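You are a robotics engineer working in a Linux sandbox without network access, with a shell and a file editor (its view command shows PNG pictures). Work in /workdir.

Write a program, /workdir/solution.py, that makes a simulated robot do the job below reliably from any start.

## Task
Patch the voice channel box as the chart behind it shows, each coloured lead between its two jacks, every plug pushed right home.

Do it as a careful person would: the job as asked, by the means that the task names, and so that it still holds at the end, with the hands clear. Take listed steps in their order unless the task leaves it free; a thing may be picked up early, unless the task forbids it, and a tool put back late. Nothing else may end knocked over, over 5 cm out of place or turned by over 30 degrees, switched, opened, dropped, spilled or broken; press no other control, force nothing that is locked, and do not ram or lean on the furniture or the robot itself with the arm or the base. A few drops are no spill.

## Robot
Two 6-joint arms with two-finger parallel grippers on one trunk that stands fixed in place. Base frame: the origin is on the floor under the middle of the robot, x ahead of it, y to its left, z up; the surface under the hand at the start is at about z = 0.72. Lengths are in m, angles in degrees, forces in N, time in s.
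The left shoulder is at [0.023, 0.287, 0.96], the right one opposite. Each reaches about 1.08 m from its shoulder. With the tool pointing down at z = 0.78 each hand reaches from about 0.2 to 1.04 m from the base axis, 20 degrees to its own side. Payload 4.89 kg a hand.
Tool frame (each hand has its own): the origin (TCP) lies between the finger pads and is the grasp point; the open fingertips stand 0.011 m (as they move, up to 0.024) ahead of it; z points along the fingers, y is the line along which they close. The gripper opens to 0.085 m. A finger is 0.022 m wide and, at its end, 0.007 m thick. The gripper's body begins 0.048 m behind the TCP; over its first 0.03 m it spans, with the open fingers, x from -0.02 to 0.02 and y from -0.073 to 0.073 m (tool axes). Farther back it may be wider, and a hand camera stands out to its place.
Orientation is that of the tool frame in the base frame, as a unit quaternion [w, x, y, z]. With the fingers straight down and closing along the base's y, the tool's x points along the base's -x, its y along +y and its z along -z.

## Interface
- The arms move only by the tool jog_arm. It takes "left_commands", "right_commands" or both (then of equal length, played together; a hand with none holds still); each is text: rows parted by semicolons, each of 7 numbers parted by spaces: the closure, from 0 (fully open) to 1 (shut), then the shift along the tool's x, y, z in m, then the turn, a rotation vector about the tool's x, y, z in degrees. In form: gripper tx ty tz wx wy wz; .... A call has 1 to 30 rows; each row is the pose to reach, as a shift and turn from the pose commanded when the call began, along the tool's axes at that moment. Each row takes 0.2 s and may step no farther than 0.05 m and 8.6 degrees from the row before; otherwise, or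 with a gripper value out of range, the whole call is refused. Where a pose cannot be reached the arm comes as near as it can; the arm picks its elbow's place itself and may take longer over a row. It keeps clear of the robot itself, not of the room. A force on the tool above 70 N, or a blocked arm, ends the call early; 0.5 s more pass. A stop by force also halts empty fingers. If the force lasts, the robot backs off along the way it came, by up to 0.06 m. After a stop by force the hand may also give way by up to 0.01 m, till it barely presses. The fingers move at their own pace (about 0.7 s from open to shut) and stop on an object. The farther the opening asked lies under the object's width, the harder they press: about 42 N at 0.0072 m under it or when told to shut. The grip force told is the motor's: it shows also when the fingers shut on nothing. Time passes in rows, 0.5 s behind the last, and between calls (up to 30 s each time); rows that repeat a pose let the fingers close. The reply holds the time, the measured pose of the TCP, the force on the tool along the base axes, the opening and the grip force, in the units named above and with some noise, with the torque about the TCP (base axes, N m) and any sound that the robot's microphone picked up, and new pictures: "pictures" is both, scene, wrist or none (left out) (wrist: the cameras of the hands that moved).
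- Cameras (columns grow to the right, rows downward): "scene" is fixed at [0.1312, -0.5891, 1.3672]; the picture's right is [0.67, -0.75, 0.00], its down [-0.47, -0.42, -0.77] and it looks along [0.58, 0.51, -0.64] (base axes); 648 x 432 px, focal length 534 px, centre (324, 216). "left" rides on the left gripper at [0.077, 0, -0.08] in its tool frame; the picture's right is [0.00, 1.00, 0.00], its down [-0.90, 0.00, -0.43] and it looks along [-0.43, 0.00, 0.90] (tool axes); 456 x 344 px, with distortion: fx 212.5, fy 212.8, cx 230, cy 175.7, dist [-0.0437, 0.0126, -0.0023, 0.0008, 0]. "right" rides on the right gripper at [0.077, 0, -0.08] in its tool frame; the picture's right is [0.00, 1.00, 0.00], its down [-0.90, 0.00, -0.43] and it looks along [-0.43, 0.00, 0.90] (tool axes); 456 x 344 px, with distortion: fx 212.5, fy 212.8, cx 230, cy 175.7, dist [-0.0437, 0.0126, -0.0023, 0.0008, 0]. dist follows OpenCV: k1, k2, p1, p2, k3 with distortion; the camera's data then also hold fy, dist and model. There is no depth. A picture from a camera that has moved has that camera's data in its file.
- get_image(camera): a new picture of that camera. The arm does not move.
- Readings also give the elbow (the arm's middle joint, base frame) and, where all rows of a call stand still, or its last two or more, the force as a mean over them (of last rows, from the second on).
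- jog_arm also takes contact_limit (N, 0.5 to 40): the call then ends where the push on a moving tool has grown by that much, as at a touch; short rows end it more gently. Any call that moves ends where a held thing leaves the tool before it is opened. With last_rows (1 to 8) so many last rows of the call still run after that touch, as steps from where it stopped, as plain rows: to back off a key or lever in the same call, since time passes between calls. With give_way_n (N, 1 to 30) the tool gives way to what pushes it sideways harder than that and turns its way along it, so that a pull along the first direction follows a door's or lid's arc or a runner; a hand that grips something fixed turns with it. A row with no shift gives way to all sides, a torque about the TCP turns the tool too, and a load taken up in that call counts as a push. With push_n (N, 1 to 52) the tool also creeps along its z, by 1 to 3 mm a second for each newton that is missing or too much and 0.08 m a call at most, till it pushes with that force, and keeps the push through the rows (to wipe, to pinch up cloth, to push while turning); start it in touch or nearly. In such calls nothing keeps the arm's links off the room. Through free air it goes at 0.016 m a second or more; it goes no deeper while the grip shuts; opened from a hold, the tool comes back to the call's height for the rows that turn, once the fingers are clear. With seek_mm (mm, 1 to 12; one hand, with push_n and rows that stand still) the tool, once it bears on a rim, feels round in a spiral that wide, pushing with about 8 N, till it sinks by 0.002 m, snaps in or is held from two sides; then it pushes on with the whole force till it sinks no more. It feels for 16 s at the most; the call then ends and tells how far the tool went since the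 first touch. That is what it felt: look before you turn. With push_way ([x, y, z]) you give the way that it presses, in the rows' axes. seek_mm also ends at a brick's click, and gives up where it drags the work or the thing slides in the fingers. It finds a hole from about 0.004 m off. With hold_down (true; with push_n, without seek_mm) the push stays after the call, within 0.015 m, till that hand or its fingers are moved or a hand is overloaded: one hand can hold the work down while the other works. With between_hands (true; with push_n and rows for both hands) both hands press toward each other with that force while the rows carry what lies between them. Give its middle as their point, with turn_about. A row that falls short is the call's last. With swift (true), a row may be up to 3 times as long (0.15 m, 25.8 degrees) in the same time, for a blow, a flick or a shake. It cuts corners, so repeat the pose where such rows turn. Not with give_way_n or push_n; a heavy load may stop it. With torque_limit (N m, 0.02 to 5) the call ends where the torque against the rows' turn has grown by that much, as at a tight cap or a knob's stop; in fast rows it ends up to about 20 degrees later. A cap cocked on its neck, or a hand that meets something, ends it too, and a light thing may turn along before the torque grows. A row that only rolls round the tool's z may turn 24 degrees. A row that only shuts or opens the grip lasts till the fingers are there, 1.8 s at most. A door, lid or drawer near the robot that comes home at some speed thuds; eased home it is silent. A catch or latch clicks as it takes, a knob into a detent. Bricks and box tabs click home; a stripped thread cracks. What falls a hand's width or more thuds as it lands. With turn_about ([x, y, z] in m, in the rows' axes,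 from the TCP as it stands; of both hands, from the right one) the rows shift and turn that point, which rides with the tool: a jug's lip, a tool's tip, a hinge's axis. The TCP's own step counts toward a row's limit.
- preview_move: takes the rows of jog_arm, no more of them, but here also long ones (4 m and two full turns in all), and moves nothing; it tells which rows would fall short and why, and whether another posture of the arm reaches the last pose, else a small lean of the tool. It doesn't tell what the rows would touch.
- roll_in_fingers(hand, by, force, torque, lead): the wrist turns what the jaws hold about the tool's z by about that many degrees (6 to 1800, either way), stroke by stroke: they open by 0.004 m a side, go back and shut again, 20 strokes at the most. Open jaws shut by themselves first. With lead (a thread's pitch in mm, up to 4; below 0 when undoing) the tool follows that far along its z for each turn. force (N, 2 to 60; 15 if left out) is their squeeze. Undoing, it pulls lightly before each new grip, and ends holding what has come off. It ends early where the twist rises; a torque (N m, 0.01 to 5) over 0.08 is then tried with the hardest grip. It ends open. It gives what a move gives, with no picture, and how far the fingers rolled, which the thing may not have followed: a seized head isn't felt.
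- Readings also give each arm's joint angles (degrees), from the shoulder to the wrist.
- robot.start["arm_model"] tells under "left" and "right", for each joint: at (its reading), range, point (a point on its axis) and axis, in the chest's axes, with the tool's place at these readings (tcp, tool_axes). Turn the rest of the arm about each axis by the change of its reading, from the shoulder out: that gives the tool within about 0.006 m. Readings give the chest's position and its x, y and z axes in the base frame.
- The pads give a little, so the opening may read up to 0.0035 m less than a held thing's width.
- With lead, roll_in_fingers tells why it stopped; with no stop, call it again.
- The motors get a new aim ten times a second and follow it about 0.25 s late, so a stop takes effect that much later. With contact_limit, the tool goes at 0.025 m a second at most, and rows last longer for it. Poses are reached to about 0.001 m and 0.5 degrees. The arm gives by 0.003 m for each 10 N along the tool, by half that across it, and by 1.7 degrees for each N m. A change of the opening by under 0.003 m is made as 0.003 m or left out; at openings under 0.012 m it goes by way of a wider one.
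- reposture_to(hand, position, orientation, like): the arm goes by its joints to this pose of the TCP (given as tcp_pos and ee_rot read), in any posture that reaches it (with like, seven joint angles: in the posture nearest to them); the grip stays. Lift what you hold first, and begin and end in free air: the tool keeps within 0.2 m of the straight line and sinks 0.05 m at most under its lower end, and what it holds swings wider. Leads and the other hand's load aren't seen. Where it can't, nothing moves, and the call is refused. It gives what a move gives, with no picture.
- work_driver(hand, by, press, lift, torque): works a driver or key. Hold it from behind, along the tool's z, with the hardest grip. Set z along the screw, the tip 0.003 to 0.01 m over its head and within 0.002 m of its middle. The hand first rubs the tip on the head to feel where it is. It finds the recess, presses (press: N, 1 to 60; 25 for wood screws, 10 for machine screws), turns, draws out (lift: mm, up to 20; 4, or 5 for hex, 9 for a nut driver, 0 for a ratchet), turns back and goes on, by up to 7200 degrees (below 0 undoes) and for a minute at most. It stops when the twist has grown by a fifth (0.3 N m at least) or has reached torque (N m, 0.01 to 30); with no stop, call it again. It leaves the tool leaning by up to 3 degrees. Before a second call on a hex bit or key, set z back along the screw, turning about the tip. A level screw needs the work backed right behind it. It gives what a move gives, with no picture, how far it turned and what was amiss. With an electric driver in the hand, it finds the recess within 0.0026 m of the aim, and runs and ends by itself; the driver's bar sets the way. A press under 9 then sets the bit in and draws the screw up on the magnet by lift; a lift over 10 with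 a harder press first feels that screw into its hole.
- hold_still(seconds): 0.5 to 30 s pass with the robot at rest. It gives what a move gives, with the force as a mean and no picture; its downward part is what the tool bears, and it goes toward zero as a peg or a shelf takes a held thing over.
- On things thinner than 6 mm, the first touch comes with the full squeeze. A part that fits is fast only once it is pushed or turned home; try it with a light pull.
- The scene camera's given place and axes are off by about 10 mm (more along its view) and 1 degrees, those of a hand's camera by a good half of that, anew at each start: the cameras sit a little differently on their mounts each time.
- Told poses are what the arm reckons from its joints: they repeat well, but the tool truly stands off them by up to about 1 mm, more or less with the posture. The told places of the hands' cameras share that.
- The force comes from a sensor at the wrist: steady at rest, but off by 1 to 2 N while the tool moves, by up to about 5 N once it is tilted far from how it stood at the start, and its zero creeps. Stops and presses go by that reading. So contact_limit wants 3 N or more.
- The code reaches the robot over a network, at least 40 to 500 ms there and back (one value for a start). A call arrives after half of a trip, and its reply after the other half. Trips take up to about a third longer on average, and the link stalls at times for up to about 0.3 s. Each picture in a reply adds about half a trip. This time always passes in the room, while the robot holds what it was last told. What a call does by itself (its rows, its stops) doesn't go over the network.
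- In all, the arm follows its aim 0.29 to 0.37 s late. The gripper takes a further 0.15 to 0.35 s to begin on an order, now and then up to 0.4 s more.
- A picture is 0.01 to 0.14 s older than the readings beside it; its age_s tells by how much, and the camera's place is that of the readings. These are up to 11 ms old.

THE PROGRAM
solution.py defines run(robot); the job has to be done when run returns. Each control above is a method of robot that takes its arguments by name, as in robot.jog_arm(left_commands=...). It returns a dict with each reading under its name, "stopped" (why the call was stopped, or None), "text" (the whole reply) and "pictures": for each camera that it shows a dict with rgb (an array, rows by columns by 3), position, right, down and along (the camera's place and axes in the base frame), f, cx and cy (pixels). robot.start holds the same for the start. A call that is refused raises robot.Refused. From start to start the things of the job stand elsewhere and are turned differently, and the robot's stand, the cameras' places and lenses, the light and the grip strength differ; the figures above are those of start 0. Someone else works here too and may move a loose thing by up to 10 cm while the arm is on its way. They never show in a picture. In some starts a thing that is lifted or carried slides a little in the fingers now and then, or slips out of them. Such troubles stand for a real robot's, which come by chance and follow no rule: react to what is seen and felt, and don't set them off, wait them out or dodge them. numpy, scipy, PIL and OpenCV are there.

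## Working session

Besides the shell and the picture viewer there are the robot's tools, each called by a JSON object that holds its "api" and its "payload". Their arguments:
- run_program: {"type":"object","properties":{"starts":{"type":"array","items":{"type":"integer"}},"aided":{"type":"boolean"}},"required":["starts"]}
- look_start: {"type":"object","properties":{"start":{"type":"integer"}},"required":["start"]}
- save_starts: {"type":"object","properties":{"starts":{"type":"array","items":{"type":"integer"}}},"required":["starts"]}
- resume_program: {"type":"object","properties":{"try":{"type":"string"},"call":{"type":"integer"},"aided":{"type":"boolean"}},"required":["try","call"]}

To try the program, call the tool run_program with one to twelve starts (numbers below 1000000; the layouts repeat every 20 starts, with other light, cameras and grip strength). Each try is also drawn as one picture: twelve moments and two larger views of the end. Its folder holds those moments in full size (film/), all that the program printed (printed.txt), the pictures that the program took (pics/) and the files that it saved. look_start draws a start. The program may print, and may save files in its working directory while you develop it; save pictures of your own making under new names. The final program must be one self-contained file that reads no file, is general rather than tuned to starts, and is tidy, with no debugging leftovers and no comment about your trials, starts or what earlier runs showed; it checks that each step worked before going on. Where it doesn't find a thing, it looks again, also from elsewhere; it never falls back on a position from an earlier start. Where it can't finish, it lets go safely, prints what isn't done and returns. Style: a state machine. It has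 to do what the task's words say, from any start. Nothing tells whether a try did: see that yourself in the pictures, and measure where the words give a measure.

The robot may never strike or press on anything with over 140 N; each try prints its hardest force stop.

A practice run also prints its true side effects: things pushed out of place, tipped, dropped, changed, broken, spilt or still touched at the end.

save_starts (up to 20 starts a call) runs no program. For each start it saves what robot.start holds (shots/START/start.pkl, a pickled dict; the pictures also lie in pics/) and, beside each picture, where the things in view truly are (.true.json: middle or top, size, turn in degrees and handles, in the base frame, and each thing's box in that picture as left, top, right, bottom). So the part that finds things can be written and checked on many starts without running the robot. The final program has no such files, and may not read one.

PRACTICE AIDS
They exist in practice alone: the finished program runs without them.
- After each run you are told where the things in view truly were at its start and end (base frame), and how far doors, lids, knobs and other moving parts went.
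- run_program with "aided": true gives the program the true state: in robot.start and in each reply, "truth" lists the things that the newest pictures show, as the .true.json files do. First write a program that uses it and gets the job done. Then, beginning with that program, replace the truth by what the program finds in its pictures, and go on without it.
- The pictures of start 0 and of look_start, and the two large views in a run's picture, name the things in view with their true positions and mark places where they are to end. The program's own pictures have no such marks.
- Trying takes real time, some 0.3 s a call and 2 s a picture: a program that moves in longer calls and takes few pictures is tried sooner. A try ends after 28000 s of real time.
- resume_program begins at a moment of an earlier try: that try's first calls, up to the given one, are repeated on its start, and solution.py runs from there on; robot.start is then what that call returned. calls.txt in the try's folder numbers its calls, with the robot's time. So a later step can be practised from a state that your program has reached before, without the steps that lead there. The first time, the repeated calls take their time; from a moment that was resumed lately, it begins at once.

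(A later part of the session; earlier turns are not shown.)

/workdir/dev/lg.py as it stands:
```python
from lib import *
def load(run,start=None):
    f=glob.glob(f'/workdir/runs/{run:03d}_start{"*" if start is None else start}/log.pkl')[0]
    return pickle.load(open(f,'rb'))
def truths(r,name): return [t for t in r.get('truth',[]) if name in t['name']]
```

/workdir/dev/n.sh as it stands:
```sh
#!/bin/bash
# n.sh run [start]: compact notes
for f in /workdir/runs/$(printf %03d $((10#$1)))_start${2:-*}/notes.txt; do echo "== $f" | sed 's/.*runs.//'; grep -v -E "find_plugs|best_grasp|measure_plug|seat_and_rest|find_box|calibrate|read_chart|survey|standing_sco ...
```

```bash
cd /workdir/dev; cat src/40_plugs.py src/50_room.py
```

```text
# ---------------------------------------------------------------- plugs

@dataclass
class Plug:
    """A plug: the middle of its barrel and the way that its pin points."""
    colour: str
    middle: np.ndarray
    way: np.ndarray
    score: float = 0.0

    def point(self, along):
        return self.middle + np.multiply.outer(along, self.way)

    def rise(self):
        return float(np.degrees(np.arcsin(self.way[2])))

    def gap_to(self, other):
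        ends = np.array([TAIL, SHOULDER])
        return np.linalg.norm(self.point(ends) - other.point(ends), axis=-1).max()


class Outline:
    """How much of its lead's colour a plug shows at points along and across it."""

    def __init__(self, white, step):
        along, across = np.mgrid[-0.027:0.058 if white else 0.027:step, -0.0105:0.0106:step]
        cone = np.interp(along, [TAIL, -BARREL_HALF], [0.0023, 0.0044])
        radius = np.select([along < -BARREL_HALF, along < SHOULDER, along < TIP], [cone, PLUG_RADIUS, 0.0032], 0.0)

        def soft(inside):
            return 0.5 + 0.5 * np.tanh(inside / 0.001)

        def part(start, end, width):
            return soft(along - start) * soft(end - along) * soft(width - np.abs(across))

        body = part(-1.0, -BARREL_HALF, cone) + part(-BARREL_HALF, BARREL_HALF, PLUG_RADIUS)
        weight = np.ones_like(body)
        if white:
            collar, pin = part(BARREL_HALF, SHOULDER, PLUG_RADIUS), part(SHOULDER, TIP, 0.0028)
            body = body + 0.65 * collar + 0.45 * pin
            weight = np.where(along > SHOULDER + 0.006, 0.3, 1.0) * (1 - 0.7 * (collar + pin))
        self.along, self.across = along.ravel(), across.ravel()
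        self.toward = np.sqrt(np.maximum(radius ** 2 - across ** 2, 0.0)).ravel()
        self.mirror = np.arange(body.size).reshape(body.shape)[:, ::-1].ravel()
        self.beside = soft(np.abs(across) - radius - 0.001).ravel()
        self.weight = weight.ravel() / weight.sum()
        centred = body.ravel() - self.weight @ body.ravel()
        self.signal = self.weight * centred / np.sqrt(self.weight @ centred ** 2)

    def match(self, view, colour, middles, ways, crowded=False):
        """Correlation of the picture with plugs at these poses; a crowded one may have a neighbour on one side."""
        across = unit(np.cross(ways, view.place - middles))
        toward = np.cross(across, ways)
        points = middles[:, None] + np.einsum("kp,kni->npi", [self.along, self.across, self.toward],
                                              [ways, across, toward])
        seen = view.sample(view.likeness(colour), points)
        if crowded:
            seen = seen - 0.8 * self.beside * np.maximum(seen - seen[:, self.mirror] - 0.2, 0.0)
        seen = seen - (seen @ self.weight)[:, None]
        return seen @ self.signal / np.sqrt(seen ** 2 @ self.weight + 0.003)


OUTLINES = {(white, fine): Outline(white, 0.001 if fine else 0.0021)
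            for white in (False, True) for fine in (False, True)}


def direction(yaw, pitch):
    return np.stack([np.cos(yaw) * np.cos(pitch), np.sin(yaw) * np.cos(pitch), np.sin(pitch) + 0 * yaw], -1)


def on_table(views, place):
    """Where a plug would lie on the table that the pictures show at about this place."""
    ray = np.mean([unit(place - view.place) for view in views], 0)
    return place + ray * (TABLE_Z + PLUG_RADIUS - place[2]) / ray[2]


def fit_plug(views, plug, free):
    """Draws a plug onto the pictures; one that is not free is taken to lie level on the table."""
    outline = OUTLINES[plug.colour == "white", True]
    middle = plug.middle if free else on_table(views, plug.middle)
    start = np.r_[middle[:2], np.arctan2(plug.way[1], plug.way[0]), middle[2], np.arcsin(plug.way[2]) * free]
    count = 5 if free else 3
    steps = np.array([0.002, 0.002, 0.1, 0.002, 0.1])

    def pose(change):
        x, y, yaw, z, pitch = start + np.r_[change, np.zeros(5 - count)] * steps
        return np.array([[x, y, z]]), direction(yaw, pitch)[None]

    def misfit(change):
        middles, ways = pose(change)
        sunk = max(TABLE_Z - middles[0, 2] - min(TIP * ways[0, 2], -0.002), 0.0)
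        return 5 * sunk - np.mean([outline.match(view, plug.colour, middles, ways, not free)[0] for view in views])

    fit = minimize(misfit, np.zeros(count), method="Nelder-Mead",
                   options={"initial_simplex": np.r_[np.zeros((1, count)), np.eye(count)],
                            "xatol": 0.03, "fatol": 3e-4, "maxfev": 400})
    middles, ways = pose(fit.x)
    return Plug(plug.colour, middles[0], ways[0], float(-fit.fun))


def cord_trail(view, plug):
    """How faint the best trail of a lead's colour gets on its way out from a plug's tail, to beyond a pin's length."""
    along, across = np.mgrid[-0.022:-0.066:-0.001, -0.04:0.0401:0.001]
    aside = unit(np.cross(plug.way, view.place - plug.middle))
    rows = view.sample(view.likeness(plug.colour), plug.point(along) + across[..., None] * aside)
    trail = np.where(np.abs(across[0]) < 0.003, 1.0, 0.0)
    for row in rows:
        trail = np.minimum(ndimage.maximum_filter1d(trail, 5), row)
    return trail.max()


def right_way_round(views, plug):
    """A white plug looks much the same from both ends, but its cord leaves only one."""
    turned = replace(plug, way=-plug.way)
    if plug.colour == "white" and sum(cord_trail(view, turned) - cord_trail(view, plug) for view in views) > 0:
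        return turned
    return plug


def measure_plug(views, plug):
    """A plug as pictures from both its sides show it; one that is all but level lies flat on the table."""
    free = fit_plug(views, right_way_round(views, fit_plug(views, plug, True)), True)
    level = fit_plug(views, right_way_round(views, plug), False)
    all_but_level = free.middle[2] < TABLE_Z + PLUG_RADIUS + 0.0012 and abs(free.rise()) < 5
    return level if all_but_level or level.score > free.score + 0.03 else free


def barrel_spots(views, colour, middle, half, heights):
    """Places where all the pictures show a patch of the colour about as wide as a barrel."""
    step = 0.002
    grid = np.pad(uv_grid(*half, step), ((0, 0), (0, 0), (0, 1))) + [middle[0], middle[1], 0.0]
    small, large, larger = (cv2.getStructuringElement(cv2.MORPH_ELLIPSE, (n, n)) for n in (4, 11, 13))

    def narrow(view, height):
        seen = view.sample(view.likeness(colour), grid + UP * height)
        return cv2.erode(seen, small) - cv2.dilate(cv2.erode(seen, large), larger)

    strength = np.array([cv2.GaussianBlur(np.min([narrow(view, height) for view in views], 0), (0, 0), 1.5)
                         for height in heights])
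    level, best = strength.argmax(0), strength.max(0)
    peaks = np.argwhere((best == ndimage.maximum_filter(best, 9)) & (best > 0.25))
    peaks = sorted(map(tuple, peaks), key=lambda at: -best[at])[:10]
    return [grid[at] + UP * heights[level[at]] for at in peaks]


def plug_at(views, colour, spot):
    """The plug that best explains a patch of colour, lying level if the pictures allow that."""
    outline = OUTLINES[colour == "white", False]
    yaws = np.radians(np.arange(0, 360, 15.0))

    def fitted(centre, pitches, free):
        ways = np.concatenate([direction(yaws, np.radians(pitch)) for pitch in pitches])
        shifts = np.repeat([-0.007, 0.0, 0.007], len(ways))
        ways = np.tile(ways, (3, 1))
        middles = centre + ways * shifts[:, None]
        scores = np.mean([outline.match(view, colour, middles, ways, not free) for view in views], 0)
        best = np.argmax(scores)
        guess = Plug(colour, middles[best], ways[best], scores[best])
        if guess.score < 0.4:
            return guess
        return fit_plug(views, right_way_round(views, fit_plug(views, guess, free)), free)

    free = fitted(spot, (0, -25, -50, -75, 25, 50), True)
    if free.middle[2] < TABLE_Z + 0.04:
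        level = fitted(on_table(views, free.middle), (0,), False)
        if level.score > free.score - 0.02:
            return level
    return free


def find_plugs(views, colour, middle, half, least):
    """The plugs of one colour that two or more pictures show at middle and round it, the clearest first."""
    heights = TABLE_Z + PLUG_RADIUS + np.arange(0.0, 0.085, 0.0077)
    spots = [spot for band in np.split(heights, [3]) for spot in barrel_spots(views, colour, middle, half, band)]
    plugs = [plug_at(views, colour, spot) for spot in spots + [middle]]
    kept = []
    for plug in sorted(plugs, key=lambda plug: -plug.score):
        if plug.score > least and all(np.linalg.norm(plug.middle - other.middle) > 0.011 for other in kept):
            kept.append(plug)
    return kept


def proud_by(view, foot):
    """How far a plug stands out of its jack, told by the edge that its barrel's top rim makes in a close picture."""
    toward = unit((view.place - foot) * [1, 1, 0])
    proud, angle = np.mgrid[-0.0025:0.0061:0.00025, -1.1:1.11:0.1][..., None]
    rim = (foot + UP * (SHOULDER + BARREL_HALF + proud)
           + PLUG_RADIUS * (toward * np.cos(angle) + np.cross(UP, toward) * np.sin(angle)))
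    edge = ndimage.gaussian_filter1d(np.sqrt(view.sample(view.rgb, rim)), 1.5, axis=0, order=1)
    return proud[np.argmax(np.sqrt(np.linalg.norm(edge, axis=-1)).mean(1)), 0, 0]


def standing_score(views, colour, foot):
    """Above zero if some picture shows a plug of this colour standing in a jack; a white one's side looks grey."""
    shifts = np.mgrid[-0.002:0.0021:0.001, -0.002:0.0021:0.001, -0.001:0.0011:0.001].reshape(3, -1).T
    middles, ways = foot + UP * SHOULDER + shifts, np.tile(-UP, (len(shifts), 1))
    shade, least = ("grey", 0.24) if colour == "white" else (colour, 0.42)
    return max(OUTLINES[False, True].match(view, shade, middles, ways).max() for view in views) - least


# ---------------------------------------------------------------- the arms' shape and the room

def tool_axes(yaw, pitch):
    ahead, lean = heading(yaw), np.radians(pitch)
    return np.stack([-ahead * np.cos(lean) - UP * np.sin(lean), heading(yaw + 90),
                     ahead * np.sin(lean) - UP * np.cos(lean)], 1)


@dataclass
class Pose:
    """A place of the TCP.  The hand faces yaw, away from its camera, and leans that way by pitch."""
    place: np.ndarray
    yaw: float
    pitch: float

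    def axes(self):
        return tool_axes(self.yaw, self.pitch)

    def shifted(self, shift):
        return Pose(self.place + shift, self.yaw, self.pitch)

    def backed(self, distance):
        return self.shifted(-distance * self.axes()[:, 2])

    def raised_to(self, height):
        return self.shifted(UP * max(height - self.place[2], 0.0))

    def towards(self, other, share):
        return Pose(self.place + share * (other.place - self.place), self.yaw + share * (other.yaw - self.yaw),
                    self.pitch + share * (other.pitch - self.pitch))

    def steps_to(self, other, step, turn):
        return max(np.linalg.norm(other.place - self.place) / step,
                   np.hypot(other.yaw - self.yaw, other.pitch - self.pitch) / turn)

    def to_tool(self, plug):
        return Plug(plug.colour, (plug.middle - self.place) @ self.axes(), plug.way @ self.axes(), plug.score)

    def to_room(self, held):
        return Plug(held.colour, self.place + self.axes() @ held.middle, self.axes() @ held.way, held.score)


def pose_with(local, place, yaw, pitch):
    """The pose that brings a point of the tool frame to this place."""
    return Pose(place - tool_axes(yaw, pitch) @ local, yaw, pitch)


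def camera_pose(target, distance, yaw, tilt):
    """The pose whose camera looks at target, tilted from straight down toward yaw."""
    return pose_with(CAMERA_PLACE + CAMERA_LOOK * distance, target, yaw, tilt - CAMERA_TILT)


def arm_joints(hand, pose):
    """The arm's joints from the wrist to the elbow, and how many degrees the tightest has to spare."""
    side, tool = SIDE[hand], pose.axes()[:, 2]
    shoulder = SHOULDER_PLACE * [1.0, side, 1.0]
    wrist = pose.place - HAND_LENGTH * tool
    turn = bearing(wrist - shoulder) + side * np.degrees(np.arcsin(min(WRIST_OFFSET / flat_distance(wrist, shoulder), 1)))
    ahead, across = heading(turn), heading(turn + 90)
    link = unit(np.cross(tool, across))
    knuckle = wrist - WRIST_LINK * link
    forearm_end = knuckle + side * WRIST_OFFSET * across
    out, up = (forearm_end - shoulder) @ ahead, forearm_end[2] - shoulder[2]
    bend = np.arccos(np.clip((out ** 2 + up ** 2 - UPPER_ARM ** 2 - FOREARM ** 2) / (2 * UPPER_ARM * FOREARM), -1, 1))
    lift = np.arctan2(out, up) - np.arctan2(FOREARM * np.sin(bend), UPPER_ARM + FOREARM * np.cos(bend))
    elbow = shoulder + UPPER_ARM * (ahead * np.sin(lift) + UP * np.cos(lift))
    facing = -pose.axes()[:, 0]
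    roll = np.degrees(np.arctan2(np.cross(facing, link) @ tool, facing @ link))
    roll = pose.yaw - turn + wrapped(roll - pose.yaw + turn)
    fold = np.degrees(np.arcsin(side * tool @ across))
    spare = min(np.degrees(bend) - 20, 160 - np.degrees(bend), 170 - abs(roll), 90 - abs(np.degrees(lift)),
                MOST_WRIST_FOLD - fold, fold + 65)
    return np.array([wrist, knuckle, forearm_end, elbow]), spare


def within_reach(hand, pose):
    """A pose, drawn toward the arm's shoulder as far as its reach demands."""
    inward = unit((SHOULDER_PLACE * [1.0, SIDE[hand], 1.0] - pose.place) * [1, 1, 0])
    nearer = (pose.shifted(inward * distance) for distance in np.arange(0.0, 0.13, 0.01))
    return next((near for near in nearer if arm_joints(hand, near)[1] > 2), pose)


def hand_balls(opening):
    """Balls (x, y, z, radius) that fill the gripper and its camera, in the tool frame."""
    half = opening / 2
    finger = [(0.006, half + 0.003, z, 0.005) for z in (0.018, 0.009, 0.0, -0.009)]
    finger += [(0.008, half + 0.005, -0.020, 0.012), (0.006, half + 0.017, -0.033, 0.015),
               (0.004, 0.036 + 0.45 * half, -0.050, 0.017), (0.002, 0.043 + 0.3 * half, -0.068, 0.019)]
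    balls = [(x * a, y * b, z, radius) for x, y, z, radius in finger for a in (-1, 1) for b in (-1, 1)]
    balls += [(0.0, y, -0.072, 0.024) for y in (-0.018, 0.018)]
    balls += [(0.0, 0.0, z, 0.042) for z in (-0.11, -0.14, -0.17, -0.20)]
    return np.array(balls + [(0.08, 0.0, -0.095, 0.028), (0.05, 0.0, -0.115, 0.025), (-0.036, 0.0, -0.10, 0.026)])


def arm_balls(hand, pose, opening):
    """Balls that fill an arm, as centres and radii, and the degrees that its joints have to spare."""
    joints, spare = arm_joints(hand, pose)
    links = np.concatenate([np.linspace(a, b, 4) for a, b in zip(joints, joints[1:])])
    balls = hand_balls(opening)
    return (np.r_[pose.place + balls[:, :3] @ pose.axes().T, links],
            np.r_[balls[:, 3], np.full(len(links), 0.062)], spare)


def other_hand(hand):
    return HANDS[hand == HANDS[0]]


def parking_pose(hand):
    return Pose(PARKING_PLACE * [1.0, SIDE[hand], 1.0], 0.0, 0.0)


PARKED = {hand: arm_balls(hand, parking_pose(hand), FULL_OPENING) for hand in HANDS}


def block_distance(local, half):
    outside = np.abs(local) - half
    return np.linalg.norm(np.maximum(outside, 0), axis=-1) + np.minimum(outside.max(-1), 0)


class Room:
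    """What is known of the table: the box, the chart, the seated plugs and where the top is bare."""
    STEP = 0.004
    CELLS = np.stack(np.meshgrid(np.arange(0.33, 1.0, STEP), np.arange(-0.66, 0.66, STEP), [TABLE_Z],
                                 indexing="ij"), -1)[:, :, 0]

    def __init__(self):
        self.box = None
        self.chart = None
        self.seated = {}
        self.failed_poses = []
        self.covered = np.zeros(self.CELLS.shape[:2], bool)
        self.to_clutter = np.ones(self.covered.shape)
        self.to_anything = np.ones(self.covered.shape)

    def map_table(self, views, colour=None):
        """Takes over what the pictures show of the table; a lead of this colour counts as gone."""
        seen, bare = np.zeros((2,) + self.covered.shape, bool)
        for view in views:
            rgb = view.sample(cv2.GaussianBlur(view.balanced(), (0, 0), 0.8), self.CELLS)
            top = rgb.max(-1)
            clear = ndimage.binary_erosion(view.sees(self.CELLS) & (top > 0.3), iterations=2)
            seen |= clear
            bare |= clear & (top - rgb.min(-1) < 0.12 * top + 0.05) & (top > 0.42) & (top < 1.35)
            if colour is not None:
                own = view.sample(view.likeness(colour), self.CELLS) > 0.4
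                bare |= ndimage.binary_dilation(own & ~ndimage.binary_opening(own, iterations=3), iterations=2)
        self.covered[seen] = ~bare[seen]
        solid = ndimage.binary_opening(self.covered, np.ones((7, 7))) & ~self.in_lane(self.CELLS, 0.0)
        self.to_clutter = ndimage.distance_transform_edt(~solid, self.STEP) if solid.any() else np.ones(solid.shape)
        self.to_anything = ndimage.distance_transform_edt(~self.covered, self.STEP)

    def on_map(self, field, points):
        cells = (points[..., :2] - self.CELLS[0, 0, :2]) / self.STEP
        return ndimage.map_coordinates(field, np.moveaxis(cells, -1, 0), order=1, mode="nearest")

    def failures_near(self, pose):
        """About how often the hand has tried this pose in vain."""
        return sum(bell(pose.steps_to(failed, 0.008, 10.0), 1.0) for failed in self.failed_poses)

    def in_lane(self, points, margin):
        """Whether points lie in the strip of table that leads up to the chart."""
        return np.abs(points[..., 1] - (self.chart or self.box).middle[1]) < CHART_HALF_WIDTH + margin

    def to_box(self, points, swell=0.0):
        """Distance from the box; swell widens it and raises its top."""
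        local = (points - self.box.middle + UP * PANEL_HEIGHT) @ np.r_[self.box.axes(), [UP]].T
        return block_distance(local, np.r_[BOX_HALF + swell / 3, PANEL_HEIGHT + swell])

    def to_chart(self, points):
        across, down = self.chart.axes()
        face = np.cross(down, across)
        centre = self.chart.middle + down * (CHART_DRAWING_UP - CHART_LENGTH / 2) - face * 0.03
        return block_distance((points - centre) @ np.array([across, down, face]).T,
                              np.array([CHART_HALF_WIDTH, CHART_LENGTH / 2, 0.03]))

    def distance(self, points, passing, but):
        """Distance from all that stands on the table; a passing hand keeps off the patched cords too."""
        gaps = [np.hypot(self.on_map(self.to_clutter, points), np.maximum(points[:, 2] - TABLE_Z - CLUTTER_HEIGHT, 0))]
        if self.box is not None:
            gaps.append(self.to_box(points, 0.17 if passing and self.seated else 0.0))
        if self.chart is not None:
            gaps.append(self.to_chart(points))
        for jack in set(self.seated) - {but}:
            foot = self.box.jack(jack)
            gaps.append(segment_distance(points, foot, foot + UP * (SHOULDER + BARREL_HALF)) - PLUG_RADIUS)
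            gaps.append(segment_distance(points, foot, foot + UP * 0.06) - 0.002)
        return np.min(gaps, 0)

    def clearance(self, hand, pose, opening, passing=False, other=None, but=None):
        """How far an arm stays off the room and the other arm (parked, unless given); negative if it cannot get there."""
        centres, radii, spare = arm_balls(hand, pose, opening)
        gaps = self.distance(centres, passing, but) - radii
        gaps = np.where(radii > 0.018, np.minimum(gaps, centres[:, 2] - TABLE_Z - radii), gaps)
        other_centres, other_radii, _ = arm_balls(other.hand, other.pose, other.opening) if other else PARKED[other_hand(hand)]
        gaps = np.minimum(gaps, (cdist(centres, other_centres) - other_radii).min(1) - radii - ARMS_APART)
        return float(gaps.min() if spare >= 0 else min(gaps.min(), 0.002 * spare - 0.005))
```

```bash
cd /workdir/dev; cat src/20_view.py devtail.py resume.py; cat x3.py; cat ed.py
```

```text
# ---------------------------------------------------------------- pictures

class View:
    """A picture with its camera.  mount is the camera's shift and turn from its told place."""

    def __init__(self, picture, mount):
        self.picture = picture
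        self.rgb = np.asarray(picture["rgb"], np.float32)
        self.focal = np.array([picture["f"], picture.get("fy", picture["f"])], float)
        self.centre = np.array([picture["cx"], picture["cy"]], float) - 0.5
        self.dist = np.array(picture.get("dist", np.zeros(5)), float)
        left, _, right = np.linalg.svd(np.stack([picture[k] for k in ("right", "down", "along")], 1))
        self.told_axes = left @ right
        self.told_place = np.array(picture["position"], float)
        self.set_mount(mount)
        self.cache = {}

    def set_mount(self, mount):
        self.place = self.told_place + self.told_axes @ mount[:3]
        self.axes = self.told_axes @ Rotation.from_rotvec(mount[3:]).as_matrix()

    def project(self, points):
        local = (np.asarray(points) - self.place) @ self.axes
        depth = np.maximum(local[..., 2], 1e-3)
        x, y = np.clip(local[..., 0] / depth, -2, 2), np.clip(local[..., 1] / depth, -2, 2)
        k1, k2, p1, p2, k3 = self.dist
        r = x * x + y * y
        gain = 1 + r * (k1 + r * (k2 + r * k3))
        bent = np.stack([x * gain + 2 * p1 * x * y + p2 * (r + 2 * x * x),
                         y * gain + p1 * (r + 2 * y * y) + 2 * p2 * x * y], -1)
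        return np.where(local[..., 2:] > 0.01, bent * self.focal + self.centre, -1e3)

    def sees(self, points, margin=2):
        pixels = self.project(points)
        return np.all((pixels >= margin) & (pixels < np.array(self.rgb.shape[1::-1]) - margin), -1)

    def sample(self, image, points):
        """The image's values where a grid of points appears; zero outside the picture."""
        pixels = self.project(points).astype(np.float32)
        grid = pixels.reshape(-1, pixels.shape[-2], 2)
        return cv2.remap(image, grid, None, cv2.INTER_LINEAR).reshape(pixels.shape[:-1] + image.shape[2:])

    def table_colour(self):
        if "table" not in self.cache:
            x, y = np.mgrid[0.30:0.85:0.005, -0.45:0.45:0.005]
            points = np.stack([x, y, np.full_like(x, TABLE_Z)], -1)
            seen = self.sample(self.rgb, points)[self.sees(points)]
            if len(seen) < 200:
                seen = self.rgb.reshape(-1, 3)
            top = seen.max(1)
            grey = seen[(top - seen.min(1) < 0.25 * top) & (top > 55)]
            self.cache["table"] = np.median(grey, 0) if len(grey) > 20 else np.full(3, 110.0, np.float32)
        return self.cache["table"]

    def balanced(self):
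        """The picture in units of the table's grey."""
        if "balanced" not in self.cache:
            self.cache["balanced"] = self.rgb / self.table_colour()
        return self.cache["balanced"]

    def likeness(self, colour):
        """About 1 where the picture shows a lead of this colour, about 0 elsewhere."""
        if colour not in self.cache:
            self.cache[colour] = colour_likeness(self.balanced(), colour)
        return self.cache[colour]


def colour_likeness(rgb, colour):
    r, g, b = rgb[..., 0], rgb[..., 1], rgb[..., 2]
    top = rgb.max(-1) + 0.15
    if colour == "red":
        value = (r - np.maximum(g, b) - np.abs(g - b)) / top / 0.55
    elif colour == "yellow":
        value = (np.minimum(r, g) - b - np.maximum(np.abs(r - 1.15 * g) - 0.2 * g, 0)) / top / 0.58
    elif colour == "blue":
        value = (b - r - 2 * np.maximum(r - g, 0) - 2 * np.maximum(g - 0.8 * b, 0)) / top / 0.57
    elif colour == "grey":
        value = np.minimum(np.minimum(1.3 - 4 * (rgb.max(-1) - rgb.min(-1)) / top, 5 * rgb.max(-1) - 2), 1.0)
    else:
        value = (rgb.min(-1) - 0.5 * (rgb.max(-1) - rgb.min(-1)) - 0.85) / 0.75
    return np.clip(value, 0.0, 1.2).astype(np.float32)




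# ======== development wrapper
import pickle, time, traceback, os
np.set_printoptions(precision=4, suppress=True, linewidth=200)
DEV = dict(scene=False, stop_after=None, peek=('push', 'back_out', 'put_down'))
class Rec:
    def __init__(s, robot):
        s.r = robot; s.start = robot.start; s.Refused = robot.Refused; s.log = []; s.clock = 0; s.n = 0; s.tag = ''; s.notes = open('notes.txt', 'w'); s.job = None
    def say(s, *a):
        print(f'[{s.n} {s.clock:.0f}s]', *a, file=s.notes, flush=True)
    def jog_arm(s, **k):
        try: rep = s.r.jog_arm(**k)
        except s.Refused as e: s.say('  !! refused', e); raise
        s.n += 1; s.clock = rep['clock']
        h = 'left' if 'left_commands' in k else 'right'
        s.log.append((s.n, s.tag, h, {a: b for a, b in rep.items() if a != 'text'}))
        if 'left_commands' in k and 'right_commands' in k and 'right hand' in (rep['stopped'] or ''): h = 'right'
        for a in rep:
            if 'out of reach' in a: s.say('  !! reach', s.tag, a[:6], rep[a])
        for x in HANDS:
            if rep[x + '_joint angles'][5] > 140: s.say('  !! fold', s.tag, x, rep[x + '_joint angles'])
        if (rep['stopped'] or rep.get('heard')) and not (s.tag in ('take', 'stage', 'enter', 'sweep') and k.get('contact_limit') in (4, 9) and 'as much' in (rep['stopped'] or '') and not rep.get('heard')):
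            s.say('  !', s.tag, h, rep[h + '_tcp_pos'], 'F', rep[h + '_force'], 'open', rep[h + '_opening'], 'lim', k.get('contact_limit'), rep.get('heard', ''), (rep['stopped'] or '').replace('the force on the tool changed by as much as was asked', 'contact').split('; the commanded')[0])
        return rep
    def get_image(s, **k):
        rep = s.r.get_image(**k); s.n += 1
        j = s.job
        s.log.append((s.n, s.tag, k['camera'], {**{a: b for a, b in rep.items() if a != 'text'}, 'ctx': dict(
            colour=j.colour, jack=j.jack, holder=j.arm and j.arm.hand, held=j.held and (j.held.middle.copy(), j.held.way.copy()), seated=dict(j.room.seated), home=set(j.home), seat=j.seat and (j.seat.place, j.seat.yaw, j.seat.pitch), last_seen=dict(j.last_seen), covered=np.packbits(j.room.covered),
            box=j.room.box and (j.room.box.middle, j.room.box.yaw), chart=j.room.chart and (j.room.chart.middle, j.room.chart.yaw),
            arms={h: (a.pose.place, a.pose.yaw, a.pose.pitch, a.mount, a.opening) for h, a in j.arms.items()})}))
        return rep
    def __getattr__(s, name):
        return getattr(s.r, name)
def _wrap(name, rec, fmt):
    f = globals()[name]
    def g(*a, **k):
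        r = f(*a, **k); rec.say('   ', name, fmt(r, *a)); return r
    globals()[name] = g
def _pl(p): return f'({p.middle[0]:.3f},{p.middle[1]:.3f},{p.middle[2]:.3f} b{bearing(p.way):.0f} e{np.degrees(np.arcsin(p.way[2])):.0f} s{p.score:.2f})'
def _true(rec, job):
    r = ([{}] + [e[3] for e in rec.log if 'truth' in e[3]])[-1]
    T = [t for t in r.get('truth', []) if t['name'] == f'{job.colour} jumper plug']
    if not T or job.jack is None or job.arm is None: return ''
    j = job.room.box.jack(job.jack); t = min(T, key=lambda t: np.linalg.norm(t['centre'] - j)); d = (t['centre'] - j) * 1e3
    return f"true {d @ heading(job.arm.pose.yaw):.1f} {d @ heading(job.arm.pose.yaw + 90):.1f} {d[2]:.1f} tilt {t['tilt']} pitch {job.arm.pose.pitch:.0f}"
def _near(rec, p):
    r = [e[3] for e in rec.log if 'truth' in e[3]]
    T = [t for t in r[-1]['truth'] if t['name'] == f'{p.colour} jumper plug'] if r else []
    if not T: return ''
    c = p.point(0.0135); t = min(T, key=lambda t: np.linalg.norm(t['centre'] - c)); d = (t['centre'] - c) * 1e3; side = unit(np.cross(UP, p.way))
    return f"err along {d @ p.way:.1f} side {d @ side:.1f} up {d @ np.cross(p.way, side):.1f} rise {t['tilt'] - 90 - p.rise():.0f}"
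def run(robot):
    rec = Rec(robot); job = Job(rec); rec.job = job
    _wrap('best_grasp', rec, lambda g, room, plugs, *a: ' '.join(map(_pl, plugs)) + ' -> ' + (g and f'{g.hand} {_pl(g.plug)} pitch {g.pose.pitch:.0f} yaw {g.pose.yaw:.0f} direct {g.direct} merit {g.merit:.2f}' or 'None'))
    _wrap('seat_and_rest', rec, lambda r, room, *a: f'turn {r[0].yaw - room.box.yaw:.0f} rest {_pl(r[1])} rel {wrapped(bearing(-r[1].way) - r[0].yaw):.0f}')
    _wrap('measure_plug', rec, lambda p, v, *a: f'{len(v)} {_pl(p)} ' + _near(rec, p))
    _wrap('find_plugs', rec, lambda r, v, c, *a: c + ' ' + ' '.join(map(_pl, r)))
    _wrap('find_box', rec, lambda p, v, near=None: f'{rec.tag} ' + (f'{p.gap_to(near) * 1e3:.1f}' if p and near else str(p and 'ok')))
    _wrap('proud_by', rec, lambda p, *a: f'{p * 1e3:.1f} ' + _true(rec, job))
    _wrap('standing_score', rec, lambda p, v, c, *a: f'{c} {p:.2f}')
    _r = route
    def route_(*a):
        r = _r(*a)
        if r[0] < -0.005: rec.say('    tight route', rec.tag, round(r[0], 3))
        return r
    globals()['route'] = route_
    _m = MouthSearch.missed
    def missed(self, *a):
        rec.say('    missed', np.round(np.array(a) * 1e3, 1), _true(rec, job)); _m(self, *a)
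    MouthSearch.missed = missed
    globals().get('dev_setup', lambda *a: None)(rec, job)
    counts = Counter(); last = ''
    try:
        state = globals().get('dev_first', lambda j: j.find_box)(job)
        while state is not None:
            rec.tag = state.__name__; counts[rec.tag] += 1
            if rec.tag in DEV['peek'] and job.arm: job.arm.view()
            if rec.tag == 'choose' and DEV.get('side', False) and last == 'release' and job.anchor():
                tag = rec.tag; rec.tag = 'side'; a = job.arm; b = job.room.box
                a.closure = 0.0; job.travel(a, camera_pose(b.point([0.04, 0.0]) + UP * 0.07, 0.27, b.yaw - 65 * SIDE[a.hand], 66)); a.view(); rec.tag = tag
            last = rec.tag
            if rec.tag not in ('choose', 'check_box', 'aim', 'take', 'withdraw'): rec.say(rec.tag, job.colour, job.jack, _true(rec, job) if rec.tag in ('enter', 'push', 'release', 'regrip', 'grip_standing', 'back_out', 'unplug') else '')
            state = state()
            if DEV['stop_after'] and counts[DEV['stop_after'][0]] >= DEV['stop_after'][1]: break
    except Exception:
        traceback.print_exc(file=rec.notes); print(traceback.format_exc()[-600:])
    finally:
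        Z = {}
        for e in rec.log:
            for c in COLOURS:
                T = [t for t in e[3].get('truth', []) if t['name'] == c + ' jumper plug']
                if len(T) == 2: Z[c] = [round((t['centre'][2] - 0.772) * 1e3) for t in T]
        if Z: print('proud', *[f'{c[0]}{z}' for c, z in Z.items() if any(z)], end=' ')
        rec.notes.close()
        print('home', len(job.home), 't', round(rec.clock), *[f'{k} {v}' for k, v in counts.items() if k in ('locate', 'stage', 'put_down', 'back_out', 'regrip', 'reach_in', 'unplug', 'measure_box', 'sweep')])
        for e in rec.log:
            for p in e[3].get('pictures', {}).values(): p.pop('rgb', None) if DEV.get('light') else None
        pickle.dump((robot.start, rec.log), open('log.pkl', 'wb'))
import glob
def restore(job, run):
    """Takes the job's state from the newest picture before the resumed moment."""
    start = job.arms['left'].robot.start
    for f in glob.glob(f'/workdir/runs/{run:03d}_*/log.pkl'):
        st, log = pickle.load(open(f, 'rb'))
        hit = [k for k, e in enumerate(log) if abs(e[3].get('clock', -9) - start['clock']) < 0.8 and all(np.allclose(e[3][h + '_tcp_pos'], start[h + '_tcp_pos'], atol=0.002) for h in HANDS)]
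        if hit: break
    else: raise RuntimeError('no match')
    c = [e[3]['ctx'] for e in log[:hit[-1] + 2] if 'ctx' in e[3]][-1]
    job.colour, job.jack = c['colour'], c['jack']
    job.room.seated = dict(c['seated']); job.room.box = Panel(*c['box']); job.room.chart = Panel(*c['chart'], CHART_SLOPE, CHART_SCALE)
    job.wiring = {'blue':[('OUT',3),('IN',5)],'white':[('OUT',4),('IN',3)],'yellow':[('OUT',2),('IN',4)],'red':[('OUT',0),('IN',2)]}
    for h, a in job.arms.items():
        a.mount = c['arms'][h][3]; a.closure = 1.0 if a.opening < 0.017 else float(np.clip(1 - a.opening / 0.085, 0, 1))
    job.arm = job.arms[c['holder']]; job.held = c['held'] and Plug(job.colour, *c['held'])
    job.home = set(c.get('home', c['seated'])); job.seat = c.get('seat') and Pose(*c['seat']); job.last_seen = dict(c.get('last_seen', {}))
    for e in log[:hit[-1] + 1]:
        if e[1] in ('survey', 'check_box') and 'ctx' in e[3]: job.room.map_table([View(e[3]['pictures'][e[2]], e[3]['ctx']['arms'][e[2]][3])], job.colour)
def report(job, tag):
    arm = job.arm; r = [e[3] for e in arm.robot.log if 'clock' in e[3]][-1]; h = arm.hand
    j = job.room.box.jack(job.jack); est = arm.pose.to_room(job.held); f = heading(arm.pose.yaw); side = heading(arm.pose.yaw + 90)
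    T = [t for t in r.get('truth', []) if t['name'] == job.colour + ' jumper plug']
    t = min(T, key=lambda t: np.linalg.norm(t['centre'] - j)) if T else None
    F = np.array(r.get(h + '_mean force', r[h + '_force'])); M = np.array(r[h + '_torque']); tip = est.point(TIP) - j
    print(f"{tag:8s} t{r['clock']:.0f} tip {tip@f*1e3:5.1f} {tip@side*1e3:5.1f} {tip[2]*1e3:5.1f} pitch {arm.pose.pitch:.1f} F {F@f:5.1f} {F@side:5.1f} {F[2]:5.1f} M {M@side:5.2f} op {arm.opening*1e3:.1f}",
          t and f"true c {(t['centre']-j)@f*1e3:.1f} {(t['centre']-j)[2]*1e3:.1f} tilt {t['tilt']}", arm.heard, (arm.stopped or '')[:20], [v for k, v in r.items() if 'went' in k], file=arm.robot.notes)
import glob
def restore(job, run):
    """Takes the job's state from the newest picture before the resumed moment."""
    start = job.arms['left'].robot.start
    for f in glob.glob(f'/workdir/runs/{run:03d}_*/log.pkl'):
        st, log = pickle.load(open(f, 'rb'))
        hit = [k for k, e in enumerate(log) if abs(e[3].get('clock', -9) - start['clock']) < 0.8 and all(np.allclose(e[3][h + '_tcp_pos'], start[h + '_tcp_pos'], atol=0.002) for h in HANDS)]
        if hit: break
    else: raise RuntimeError('no match')
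    c = [e[3]['ctx'] for e in log[:hit[-1] + 2] if 'ctx' in e[3]][-1]
    job.colour, job.jack = c['colour'], c['jack']
    job.room.seated = dict(c['seated']); job.room.box = Panel(*c['box']); job.room.chart = Panel(*c['chart'], CHART_SLOPE, CHART_SCALE)
    job.wiring = {'blue':[('OUT',3),('IN',5)],'white':[('OUT',4),('IN',3)],'yellow':[('OUT',2),('IN',4)],'red':[('OUT',0),('IN',2)]}
    for h, a in job.arms.items():
        a.mount = c['arms'][h][3]; a.closure = 1.0 if a.opening < 0.017 else float(np.clip(1 - a.opening / 0.085, 0, 1))
    job.arm = job.arms[c['holder']]; job.held = c['held'] and Plug(job.colour, *c['held'])
    job.home = set(c.get('home', c['seated'])); job.seat = c.get('seat') and Pose(*c['seat']); job.last_seen = dict(c.get('last_seen', {}))
    for e in log[:hit[-1] + 1]:
        if e[1] in ('survey', 'check_box') and 'ctx' in e[3]: job.room.map_table([View(e[3]['pictures'][e[2]], e[3]['ctx']['arms'][e[2]][3])], job.colour)
def report(job, tag):
    arm = job.arm; r = [e[3] for e in arm.robot.log if 'clock' in e[3]][-1]; h = arm.hand
    j = job.room.box.jack(job.jack); est = arm.pose.to_room(job.held); f = heading(arm.pose.yaw); side = heading(arm.pose.yaw + 90)
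    T = [t for t in r.get('truth', []) if t['name'] == job.colour + ' jumper plug']
    t = min(T, key=lambda t: np.linalg.norm(t['centre'] - j)) if T else None
    F = np.array(r.get(h + '_mean force', r[h + '_force'])); M = np.array(r[h + '_torque']); tip = est.point(TIP) - j
    print(f"{tag:8s} t{r['clock']:.0f} tip {tip@f*1e3:5.1f} {tip@side*1e3:5.1f} {tip[2]*1e3:5.1f} pitch {arm.pose.pitch:.1f} F {F@f:5.1f} {F@side:5.1f} {F[2]:5.1f} M {M@side:5.2f} op {arm.opening*1e3:.1f}",
          t and f"true c {(t['centre']-j)@f*1e3:.1f} {(t['centre']-j)[2]*1e3:.1f} tilt {t['tilt']}", arm.heard, (arm.stopped or '')[:20], [v for k, v in r.items() if 'went' in k], file=arm.robot.notes)
def dev_first(job):
    restore(job, 38); arm = job.arm; h = arm.hand
    base = Pose(arm.told_place, job.seat.yaw, arm.pose.pitch); out = []
    for up in np.r_[0, -0.004, -0.008, -0.011, np.arange(-0.013, -0.0291, -0.001), -0.024, -0.02, -0.019, -0.018, -0.017, -0.016, -0.015, -0.012, -0.008, -0.004, 0, 0.004]:
        arm.jog(np.tile(base.place + UP * up, (3, 1)), Rotation.concatenate([arm.told_turn] * 3)); arm.told_place = base.place + UP * up
        r = arm.robot.log[-1][3]
        out.append(f"{up*1e3:.0f}:z{(arm.pose.place[2]-base.place[2])*1e3:.1f} F{r.get(h + '_mean force', r[h + '_force'])[2]:.1f} p{_true(arm.robot, job).split()[3]} {r.get('heard','')}")
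    print('| '.join(out))
    return None
def sub(f,*pairs):
    s=open(f).read()
    for a,b in pairs:
        if isinstance(a,tuple):
            i=s.index(a[0]); j=s.index(a[1],i); s=s[:i]+b+s[j:]
        else:
            assert s.count(a)==1,(f,a,s.count(a)); s=s.replace(a,b)
    open(f,'w').write(s)
```

```bash
cd /workdir/dev; ls -lt x*.py; sed -n '/^def dev_first/,$p' x2.py; echo ------; sed -n '/^def dev_first/,$p' x1.py; ls ../runs | tail -22; ./n.sh 38 16 | tail -90
```

```text
-rw-r--r-- 1 agent agent 3130 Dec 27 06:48 x3.py
-rw-r--r-- 1 agent agent 4118 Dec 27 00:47 x2.py
-rw-r--r-- 1 agent agent    0 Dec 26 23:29 x1.py
def dev_first(job):
    restore(job, 15)
    arm, box = job.arm, job.room.box; helper = job.other(arm); rec = job.arm.robot; rec.tag = 'x'
    j = box.jack(job.jack); s = SIDE[helper.hand]
    top = camera_pose(j + UP * 0.01, 0.27, box.yaw - s * 80, 38)
    helper.move(top.raised_to(1.1)); helper.move(top)
    seat = job.seat; helper.view(); arm.view()
    levels = []
    for d in (0.007, -0.007):
        p = seat.shifted(UP * (PIN + 0.005) + heading(seat.yaw + 90) * d); arm.move(p); arm.feel(p.shifted(-UP * 0.009), 4, 0.001)
        levels.append(arm.pose.place[2] - seat.place[2] - PIN); arm.move(p)
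    print('levels', np.array(levels) * 1e3)
    base = seat.shifted(UP * (PIN + min(levels) + 0.001))
    arm.move(base)
    out = []
    for a in range(0, 360, 45):
        r = 0.0
        for rr in np.arange(0.005, 0.046, 0.005):
            p = base.shifted(heading(box.yaw + a) * rr)
            if job.room.clearance(arm.hand, p, arm.opening) < 0.001 or min([flat_distance(j + heading(box.yaw + a) * rr, box.jack(o)) for o in job.room.seated]) < 0.02: break
            r = rr
        ok = arm.feel(base.shifted(heading(box.yaw + a) * r), 4); out.append((a, int(r * 1e3), ok))
        arm.move(base)
    print(out)
    arm.move(seat.shifted(UP * LIFT_OVER_JACK)); helper.view(); arm.view()
    st = job.enter()
    if st == job.push:
        report(job, 'in')
        for k in range(12):
            arm.move(Pose(arm.told_place - UP * (0.012 if k == 0 else 0.0015), job.seat.yaw, job.seat.pitch), 0.002); report(job, 'step')
            if arm.robot.log[-1][3][arm.hand + '_force'][2] > 24: break
        print('depth', job.depth(), arm.heard)
    helper.view(); arm.view()
    return None
------
037_start3
037_start8
037_start9
038_start10
038_start13
038_start14
038_start15
038_start16
038_start17
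038_start18
038_start19
038_start20
038_start22
038_start24
038_start25
039_start16
040_start16
041_start16
042_start16
043_start16
044_start16
045_start16
[316] push white I3 true -0.4 -0.1 26.6 tilt 1 pitch 50
[317] ! push right [0.7041, 0.0745, 0.7979] F [0.0, -0.5, 2.3] o132 lim 27 r19 contact
[317] regrip white I3 true 0.7 -0.9 8.6 tilt 1 pitch 52
[319] grip_standing white I3 true 0.7 -0.9 9.6 tilt 1 pitch 46
[321] push white I3 true 0.7 -0.9 9.6 tilt 1 pitch 46
[322] ! push right [0.7057, 0.074, 0.7998] F [0.7, -0.2, 1.9] o132 lim 27 r10 contact
[322] regrip white I3 true 0.7 -0.9 8.6 tilt 1 pitch 47
[324] grip_standing white I3 true 0.7 -0.9 9.6 tilt 1 pitch 46
[325] sweep white I3 
[338] enter white I3 true -0.6 0.9 37.6 tilt 1 pitch 45
[340] missed [0.5 0. 1.8] true -0.4 -0.1 34.6 tilt 1 pitch 46
[343] missed [-1.5 0. 0.2] true -0.6 0.9 35.6 tilt 2 pitch 44
[347] push white I3 true -0.4 -0.1 26.6 tilt 2 pitch 48
[348] ! push right [0.7052, 0.0744, 0.7977] F [-4.1, -2.4, 1.3] o132 lim 27 r19 contact
[348] regrip white I3 true 0.7 -0.9 8.6 tilt 1 pitch 50
[350] grip_standing white I3 true 0.7 -0.9 9.6 tilt 1 pitch 46
[352] push white I3 true 0.7 -0.9 9.6 tilt 1 pitch 46
[353] ! push right [0.7058, 0.0743, 0.799] F [-3.7, -1.8, 1.9] o132 lim 27 r11 contact
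[353] regrip white I3 true 0.7 -0.9 8.6 tilt 1 pitch 48
[355] grip_standing white I3 true 0.7 -0.9 9.6 tilt 1 pitch 47
[356] sweep white I3 
[369] enter white I3 true -0.4 -0.1 36.6 tilt 2 pitch 45
[371] missed [0.5 0. 1.8] true 0.7 -0.9 34.6 tilt 0 pitch 46
[374] missed [-1.5 0. -0.2] true -1.6 0.7 35.6 tilt 3 pitch 43
[378] push white I3 true -0.3 -1.1 26.6 tilt 1 pitch 48
[379] ! push right [0.705, 0.0741, 0.7989] F [0.7, 0.5, 2.5] o132 lim 27 r19 contact
[379] regrip white I3 true 0.7 -0.9 8.6 tilt 1 pitch 50
[381] grip_standing white I3 true 0.7 -0.9 9.6 tilt 0 pitch 46
[383] push white I3 true 0.7 -0.9 9.6 tilt 1 pitch 46
[384] ! push right [0.7057, 0.0742, 0.7993] F [-0.5, 0.4, 0.7] o135 lim 27 r11 contact
[384] regrip white I3 true 0.7 -0.9 8.6 tilt 1 pitch 48
[386] grip_standing white I3 true 0.7 -0.9 9.6 tilt 0 pitch 47
[387] sweep white I3 
[400] enter white I3 true -0.4 -0.1 36.6 tilt 3 pitch 45
[402] missed [0.5 0. 1.5] true 0.7 -0.9 34.6 tilt 2 pitch 46
[405] missed [-1.5 0. -0.1] true -2.6 0.5 35.6 tilt 5 pitch 43
[409] push white I3 true -0.3 -1.1 26.6 tilt 2 pitch 48
[410] ! push right [0.7068, 0.0739, 0.7988] F [1.8, -2.7, 1.0] o132 lim 27 r18 contact
[410] regrip white I3 true 0.7 -0.9 8.6 tilt 1 pitch 49
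[412] grip_standing white I3 true 0.7 -0.9 9.6 tilt 1 pitch 45
[414] push white I3 true 0.7 -0.9 9.6 tilt 1 pitch 45
[415] ! push right [0.7047, 0.0744, 0.7981] F [-0.4, -0.7, 0.2] o132 lim 27 r11 contact
[415] release white I3 true 0.7 -0.9 9.6 tilt 1 pitch 47
[422] reach_in white I3 
[428] grip_standing white I3 true 0.7 -0.9 9.6 tilt 1 pitch 45
[430] push white I3 true 0.7 -0.9 9.6 tilt 0 pitch 45
[431] ! push left [0.7051, 0.0745, 0.7987] F [-3.6, 0.0, 3.4] o132 lim 27 snap r11 contact
[432] proud_by 0.5 true 0.7 -0.9 7.6 tilt 0 pitch 47
[432] release white I3 true 0.7 -0.9 7.6 tilt 0 pitch 47
[439] locate yellow O2 
[478] carry yellow O2 
[487] line_up yellow O2 
[489] enter yellow O2 true -0.0 0.1 110.6 tilt 1 pitch 55
[492] push yellow O2 
[493] ! push right [0.7566, 0.0914, 0.7934] F [-2.5, -4.9, 26.7] o132 lim 27 snap 
[495] proud_by 3.5 
[495] regrip yellow O2 
[497] grip_standing yellow O2 
[499] push yellow O2 
[502] proud_by 0.8 
[502] release yellow O2 
[509] locate yellow I4 
[533] carry yellow I4 
[536] line_up yellow I4 
[538] enter yellow I4 true 43.4 80.2 6.6 tilt 0 pitch 45
[540] missed [ 0.5 0. -0.1] true 0.9 -0.5 35.6 tilt 4 pitch 46
[544] push yellow I4 true 0.9 -0.5 26.6 tilt 1 pitch 42
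[545] ! push right [0.6981, 0.0341, 0.798] F [-0.3, 0.8, 1.7] o135 lim 27 snap r19 contact
[546] proud_by 0.8 true 0.9 -0.5 7.6 tilt 1 pitch 43
[546] release yellow I4 true 0.9 -0.5 7.6 tilt 1 pitch 43
[553] locate red O0 
[576] carry red O0 
[585] line_up red O0 
[587] enter red O0 true 0.2 -0.7 110.6 tilt 1 pitch 50
[590] push red O0 true -0.0 -1.7 26.6 tilt 0 pitch 51
[591] ! push left [0.7676, 0.1788, 0.7932] F [-5.6, 0.4, 27.2] o132 lim 27 snap 
[593] proud_by -1.0 true -0.0 -1.7 5.6 tilt 0 pitch 51
[593] release red O0 true -0.0 -1.7 5.6 tilt 0 pitch 51
[601] locate red I2 
[607] tight route locate -0.005
[627] carry red I2 
[630] line_up red I2 
[632] enter red I2 true 43.7 80.6 6.6 tilt 0 pitch 50
[634] missed [0.5 0. 0.4] true 2.5 -0.9 35.6 tilt 4 pitch 51
[638] push red I2 true 1.5 -1.1 26.6 tilt 1 pitch 47
[639] ! push left [0.7119, 0.1146, 0.7949] F [-8.5, 1.3, 28.2] o144 lim 27 snap 
[641] proud_by -1.0 true 1.5 -1.1 6.6 tilt 0 pitch 47
[641] release red I2 true 1.5 -1.1 6.6 tilt 0 pitch 47
[645] inspect red I2 
[656] finish red I2 
```

```bash
cd /workdir/dev; cat pk.py; ls ../runs/04[0-5]_start16 ../runs/039_start16; for r in 041 042 043 044; do echo $r; cat ../runs/${r}_start16/printed.txt | head -20; ls ../runs/${r}_start16/pics | head -30 | tr '\n' ' '; done
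```

```text
# pk.py run start cols scale n...: chosen pictures
from lg import *
import sys
st,log=load(int(sys.argv[1]),int(sys.argv[2])); ims=[]
want=[tuple(map(int,a.split('-'))) for a in sys.argv[5:]]
for n,tag,h,r in log:
    if 'ctx' in r and any(w[0]<=n<=w[-1] for w in want):
        i=np.ascontiguousarray(np.asarray(r['pictures'][h]['rgb'])[::-1,::-1,::-1]); cv2.putText(i,f'{n} {tag} {h}',(3,14),0,0.5,(0,255,255),1); ims.append(i)
mont(ims,int(sys.argv[3]),'z.png',float(sys.argv[4])); print(len(ims))
../runs/039_start16:
calls.txt
film
film.png
log.pkl
notes.txt
pics
printed.txt
solution.py

../runs/040_start16:
calls.txt
film
film.png
log.pkl
notes.txt
pics
printed.txt
solution.py

../runs/041_start16:
calls.txt
film
film.png
log.pkl
notes.txt
pics
printed.txt
solution.py

../runs/042_start16:
calls.txt
film
film.png
log.pkl
notes.txt
pics
printed.txt
solution.py

../runs/043_start16:
calls.txt
film
film.png
log.pkl
notes.txt
pics
printed.txt
solution.py

../runs/044_start16:
calls.txt
film
film.png
log.pkl
notes.txt
pics
printed.txt
solution.py

../runs/045_start16:
calls.txt
film
film.png
log.pkl
notes.txt
pics
printed.txt
solution.py
041
-135 touch -4.7 went [-13.  -8.   1.] 1.9
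90 touch -4.9 went [1. 6. 2.] 4.0
180 touch -3.2 went [-118.   21.   -0.] 1.1
135 touch -5.4 went [-2.  4.  2.] 3.1
proud r[-45, -45] w[0, 101] home 3 t 875
341_right.json 341_right.png 346_right.json 346_right.png 350_right.json 350_right.png 355_right.json 355_right.png 360_right.json 360_right.png 366_right.json 366_right.png 370_right.json 370_right.png 376_right.json 376_right.png 380_right.json 380_right.png 042
spin ('IN', 5) 40 -30 True 0.0144 [-0.3, -0.16, 0.0]  [-160.0, 24.0]
spin ('IN', 5) 40 -30 True 0.0132 [-0.33, -0.28, 0.02]  [138.0, 24.0]
spin ('IN', 5) -30 40 True 0.0132 [0.08, -0.15, 0.01]  [-151.0, 24.0]
spin ('IN', 5) -30 40 True 0.0144 [0.05, -0.14, -0.06]  [-82.0, 24.0]
spin ('IN', 5) -30 40 True 0.0135 [0.09, -0.11, -0.03]  [-17.0, 24.0]
spin ('IN', 5) -30 40 True 0.0144 [-0.17, -0.02, -0.06]  [51.0, 24.0]
proud r[-45, -45] w[0, 8] y[-45, -45] home 3 t 1078
345_right.json 345_right.png 361_right.json 361_right.png 377_right.json 377_right.png 395_right.json 395_right.png 411_right.json 411_right.png 427_right.json 427_right.png 443_right.json 443_right.png 043
Traceback (most recent call last):
  File "solution.py", line 1663, in run
    state = globals().get('dev_first', lambda j: j.find_box)(job)
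  File "solution.py", line 1716, in dev_first
    restore(job, 38); arm = job.arm; h = arm.hand
    ~~~~~~~^^^^^^^^^
  File "solution.py", line 1696, in restore
    else: raise RuntimeError('no match')
          ^^^^^^^^^^^^^^^^^^^^^^^^^^^^^^
RuntimeError: no match

home 0 t 0
488_left.json 488_left.png 044
0.0:z0.0 F2.8 p6.6 b0.743  | 0.5:z0.1 F-0.7 p6.6 b0.743  | 1.0:z0.1 F-2.3 p6.6 b0.743  | 1.5:z0.2 F-4.7 p6.6 b0.743  | 2.0:z0.2 F-6.5 p6.6 b0.743  | 2.5:z1.0 F-7.6 p6.6 b0.743  | 3.0:z1.1 F-7.8 p6.6 b0.743  | 3.5:z1.1 F-7.8 p6.6 b0.743  | 4.0:z1.8 F-8.4 p7.6 b0.743  | 4.5:z2.5 F-8.1 p8.6 b0.743  | 5.0:z2.5 F-7.5 p8.6 b0.743  | 5.5:z3.2 F-8.4 p9.6 b0.743  | 6.0:z3.3 F-8.4 p9.6 b0.743  | 6.5:z4.2 F-8.3 p10.6 b0.743  | 7.0:z4.9 F-8.7 p10.6 b0.743  | 7.5:z5.0 F-8.7 p10.6 b0.743  | 8.0:z5.7 F-9.1 p11.6 b0.743  | 8.5:z6.6 F-8.6 p12.6 b0.743  | 9.0:z7.1 F-8.7 p12.6 b0.743  | 9.5:z7.4 F-9.0 p13.6 b0.743  | 10.0:z7.8 F-9.3 p13.6 b0.743 
proud r[-45, -45] y[-45, -45] w[-45, -45] b[7, 0] home 1 t 454
192_left.json 192_left.png 
```

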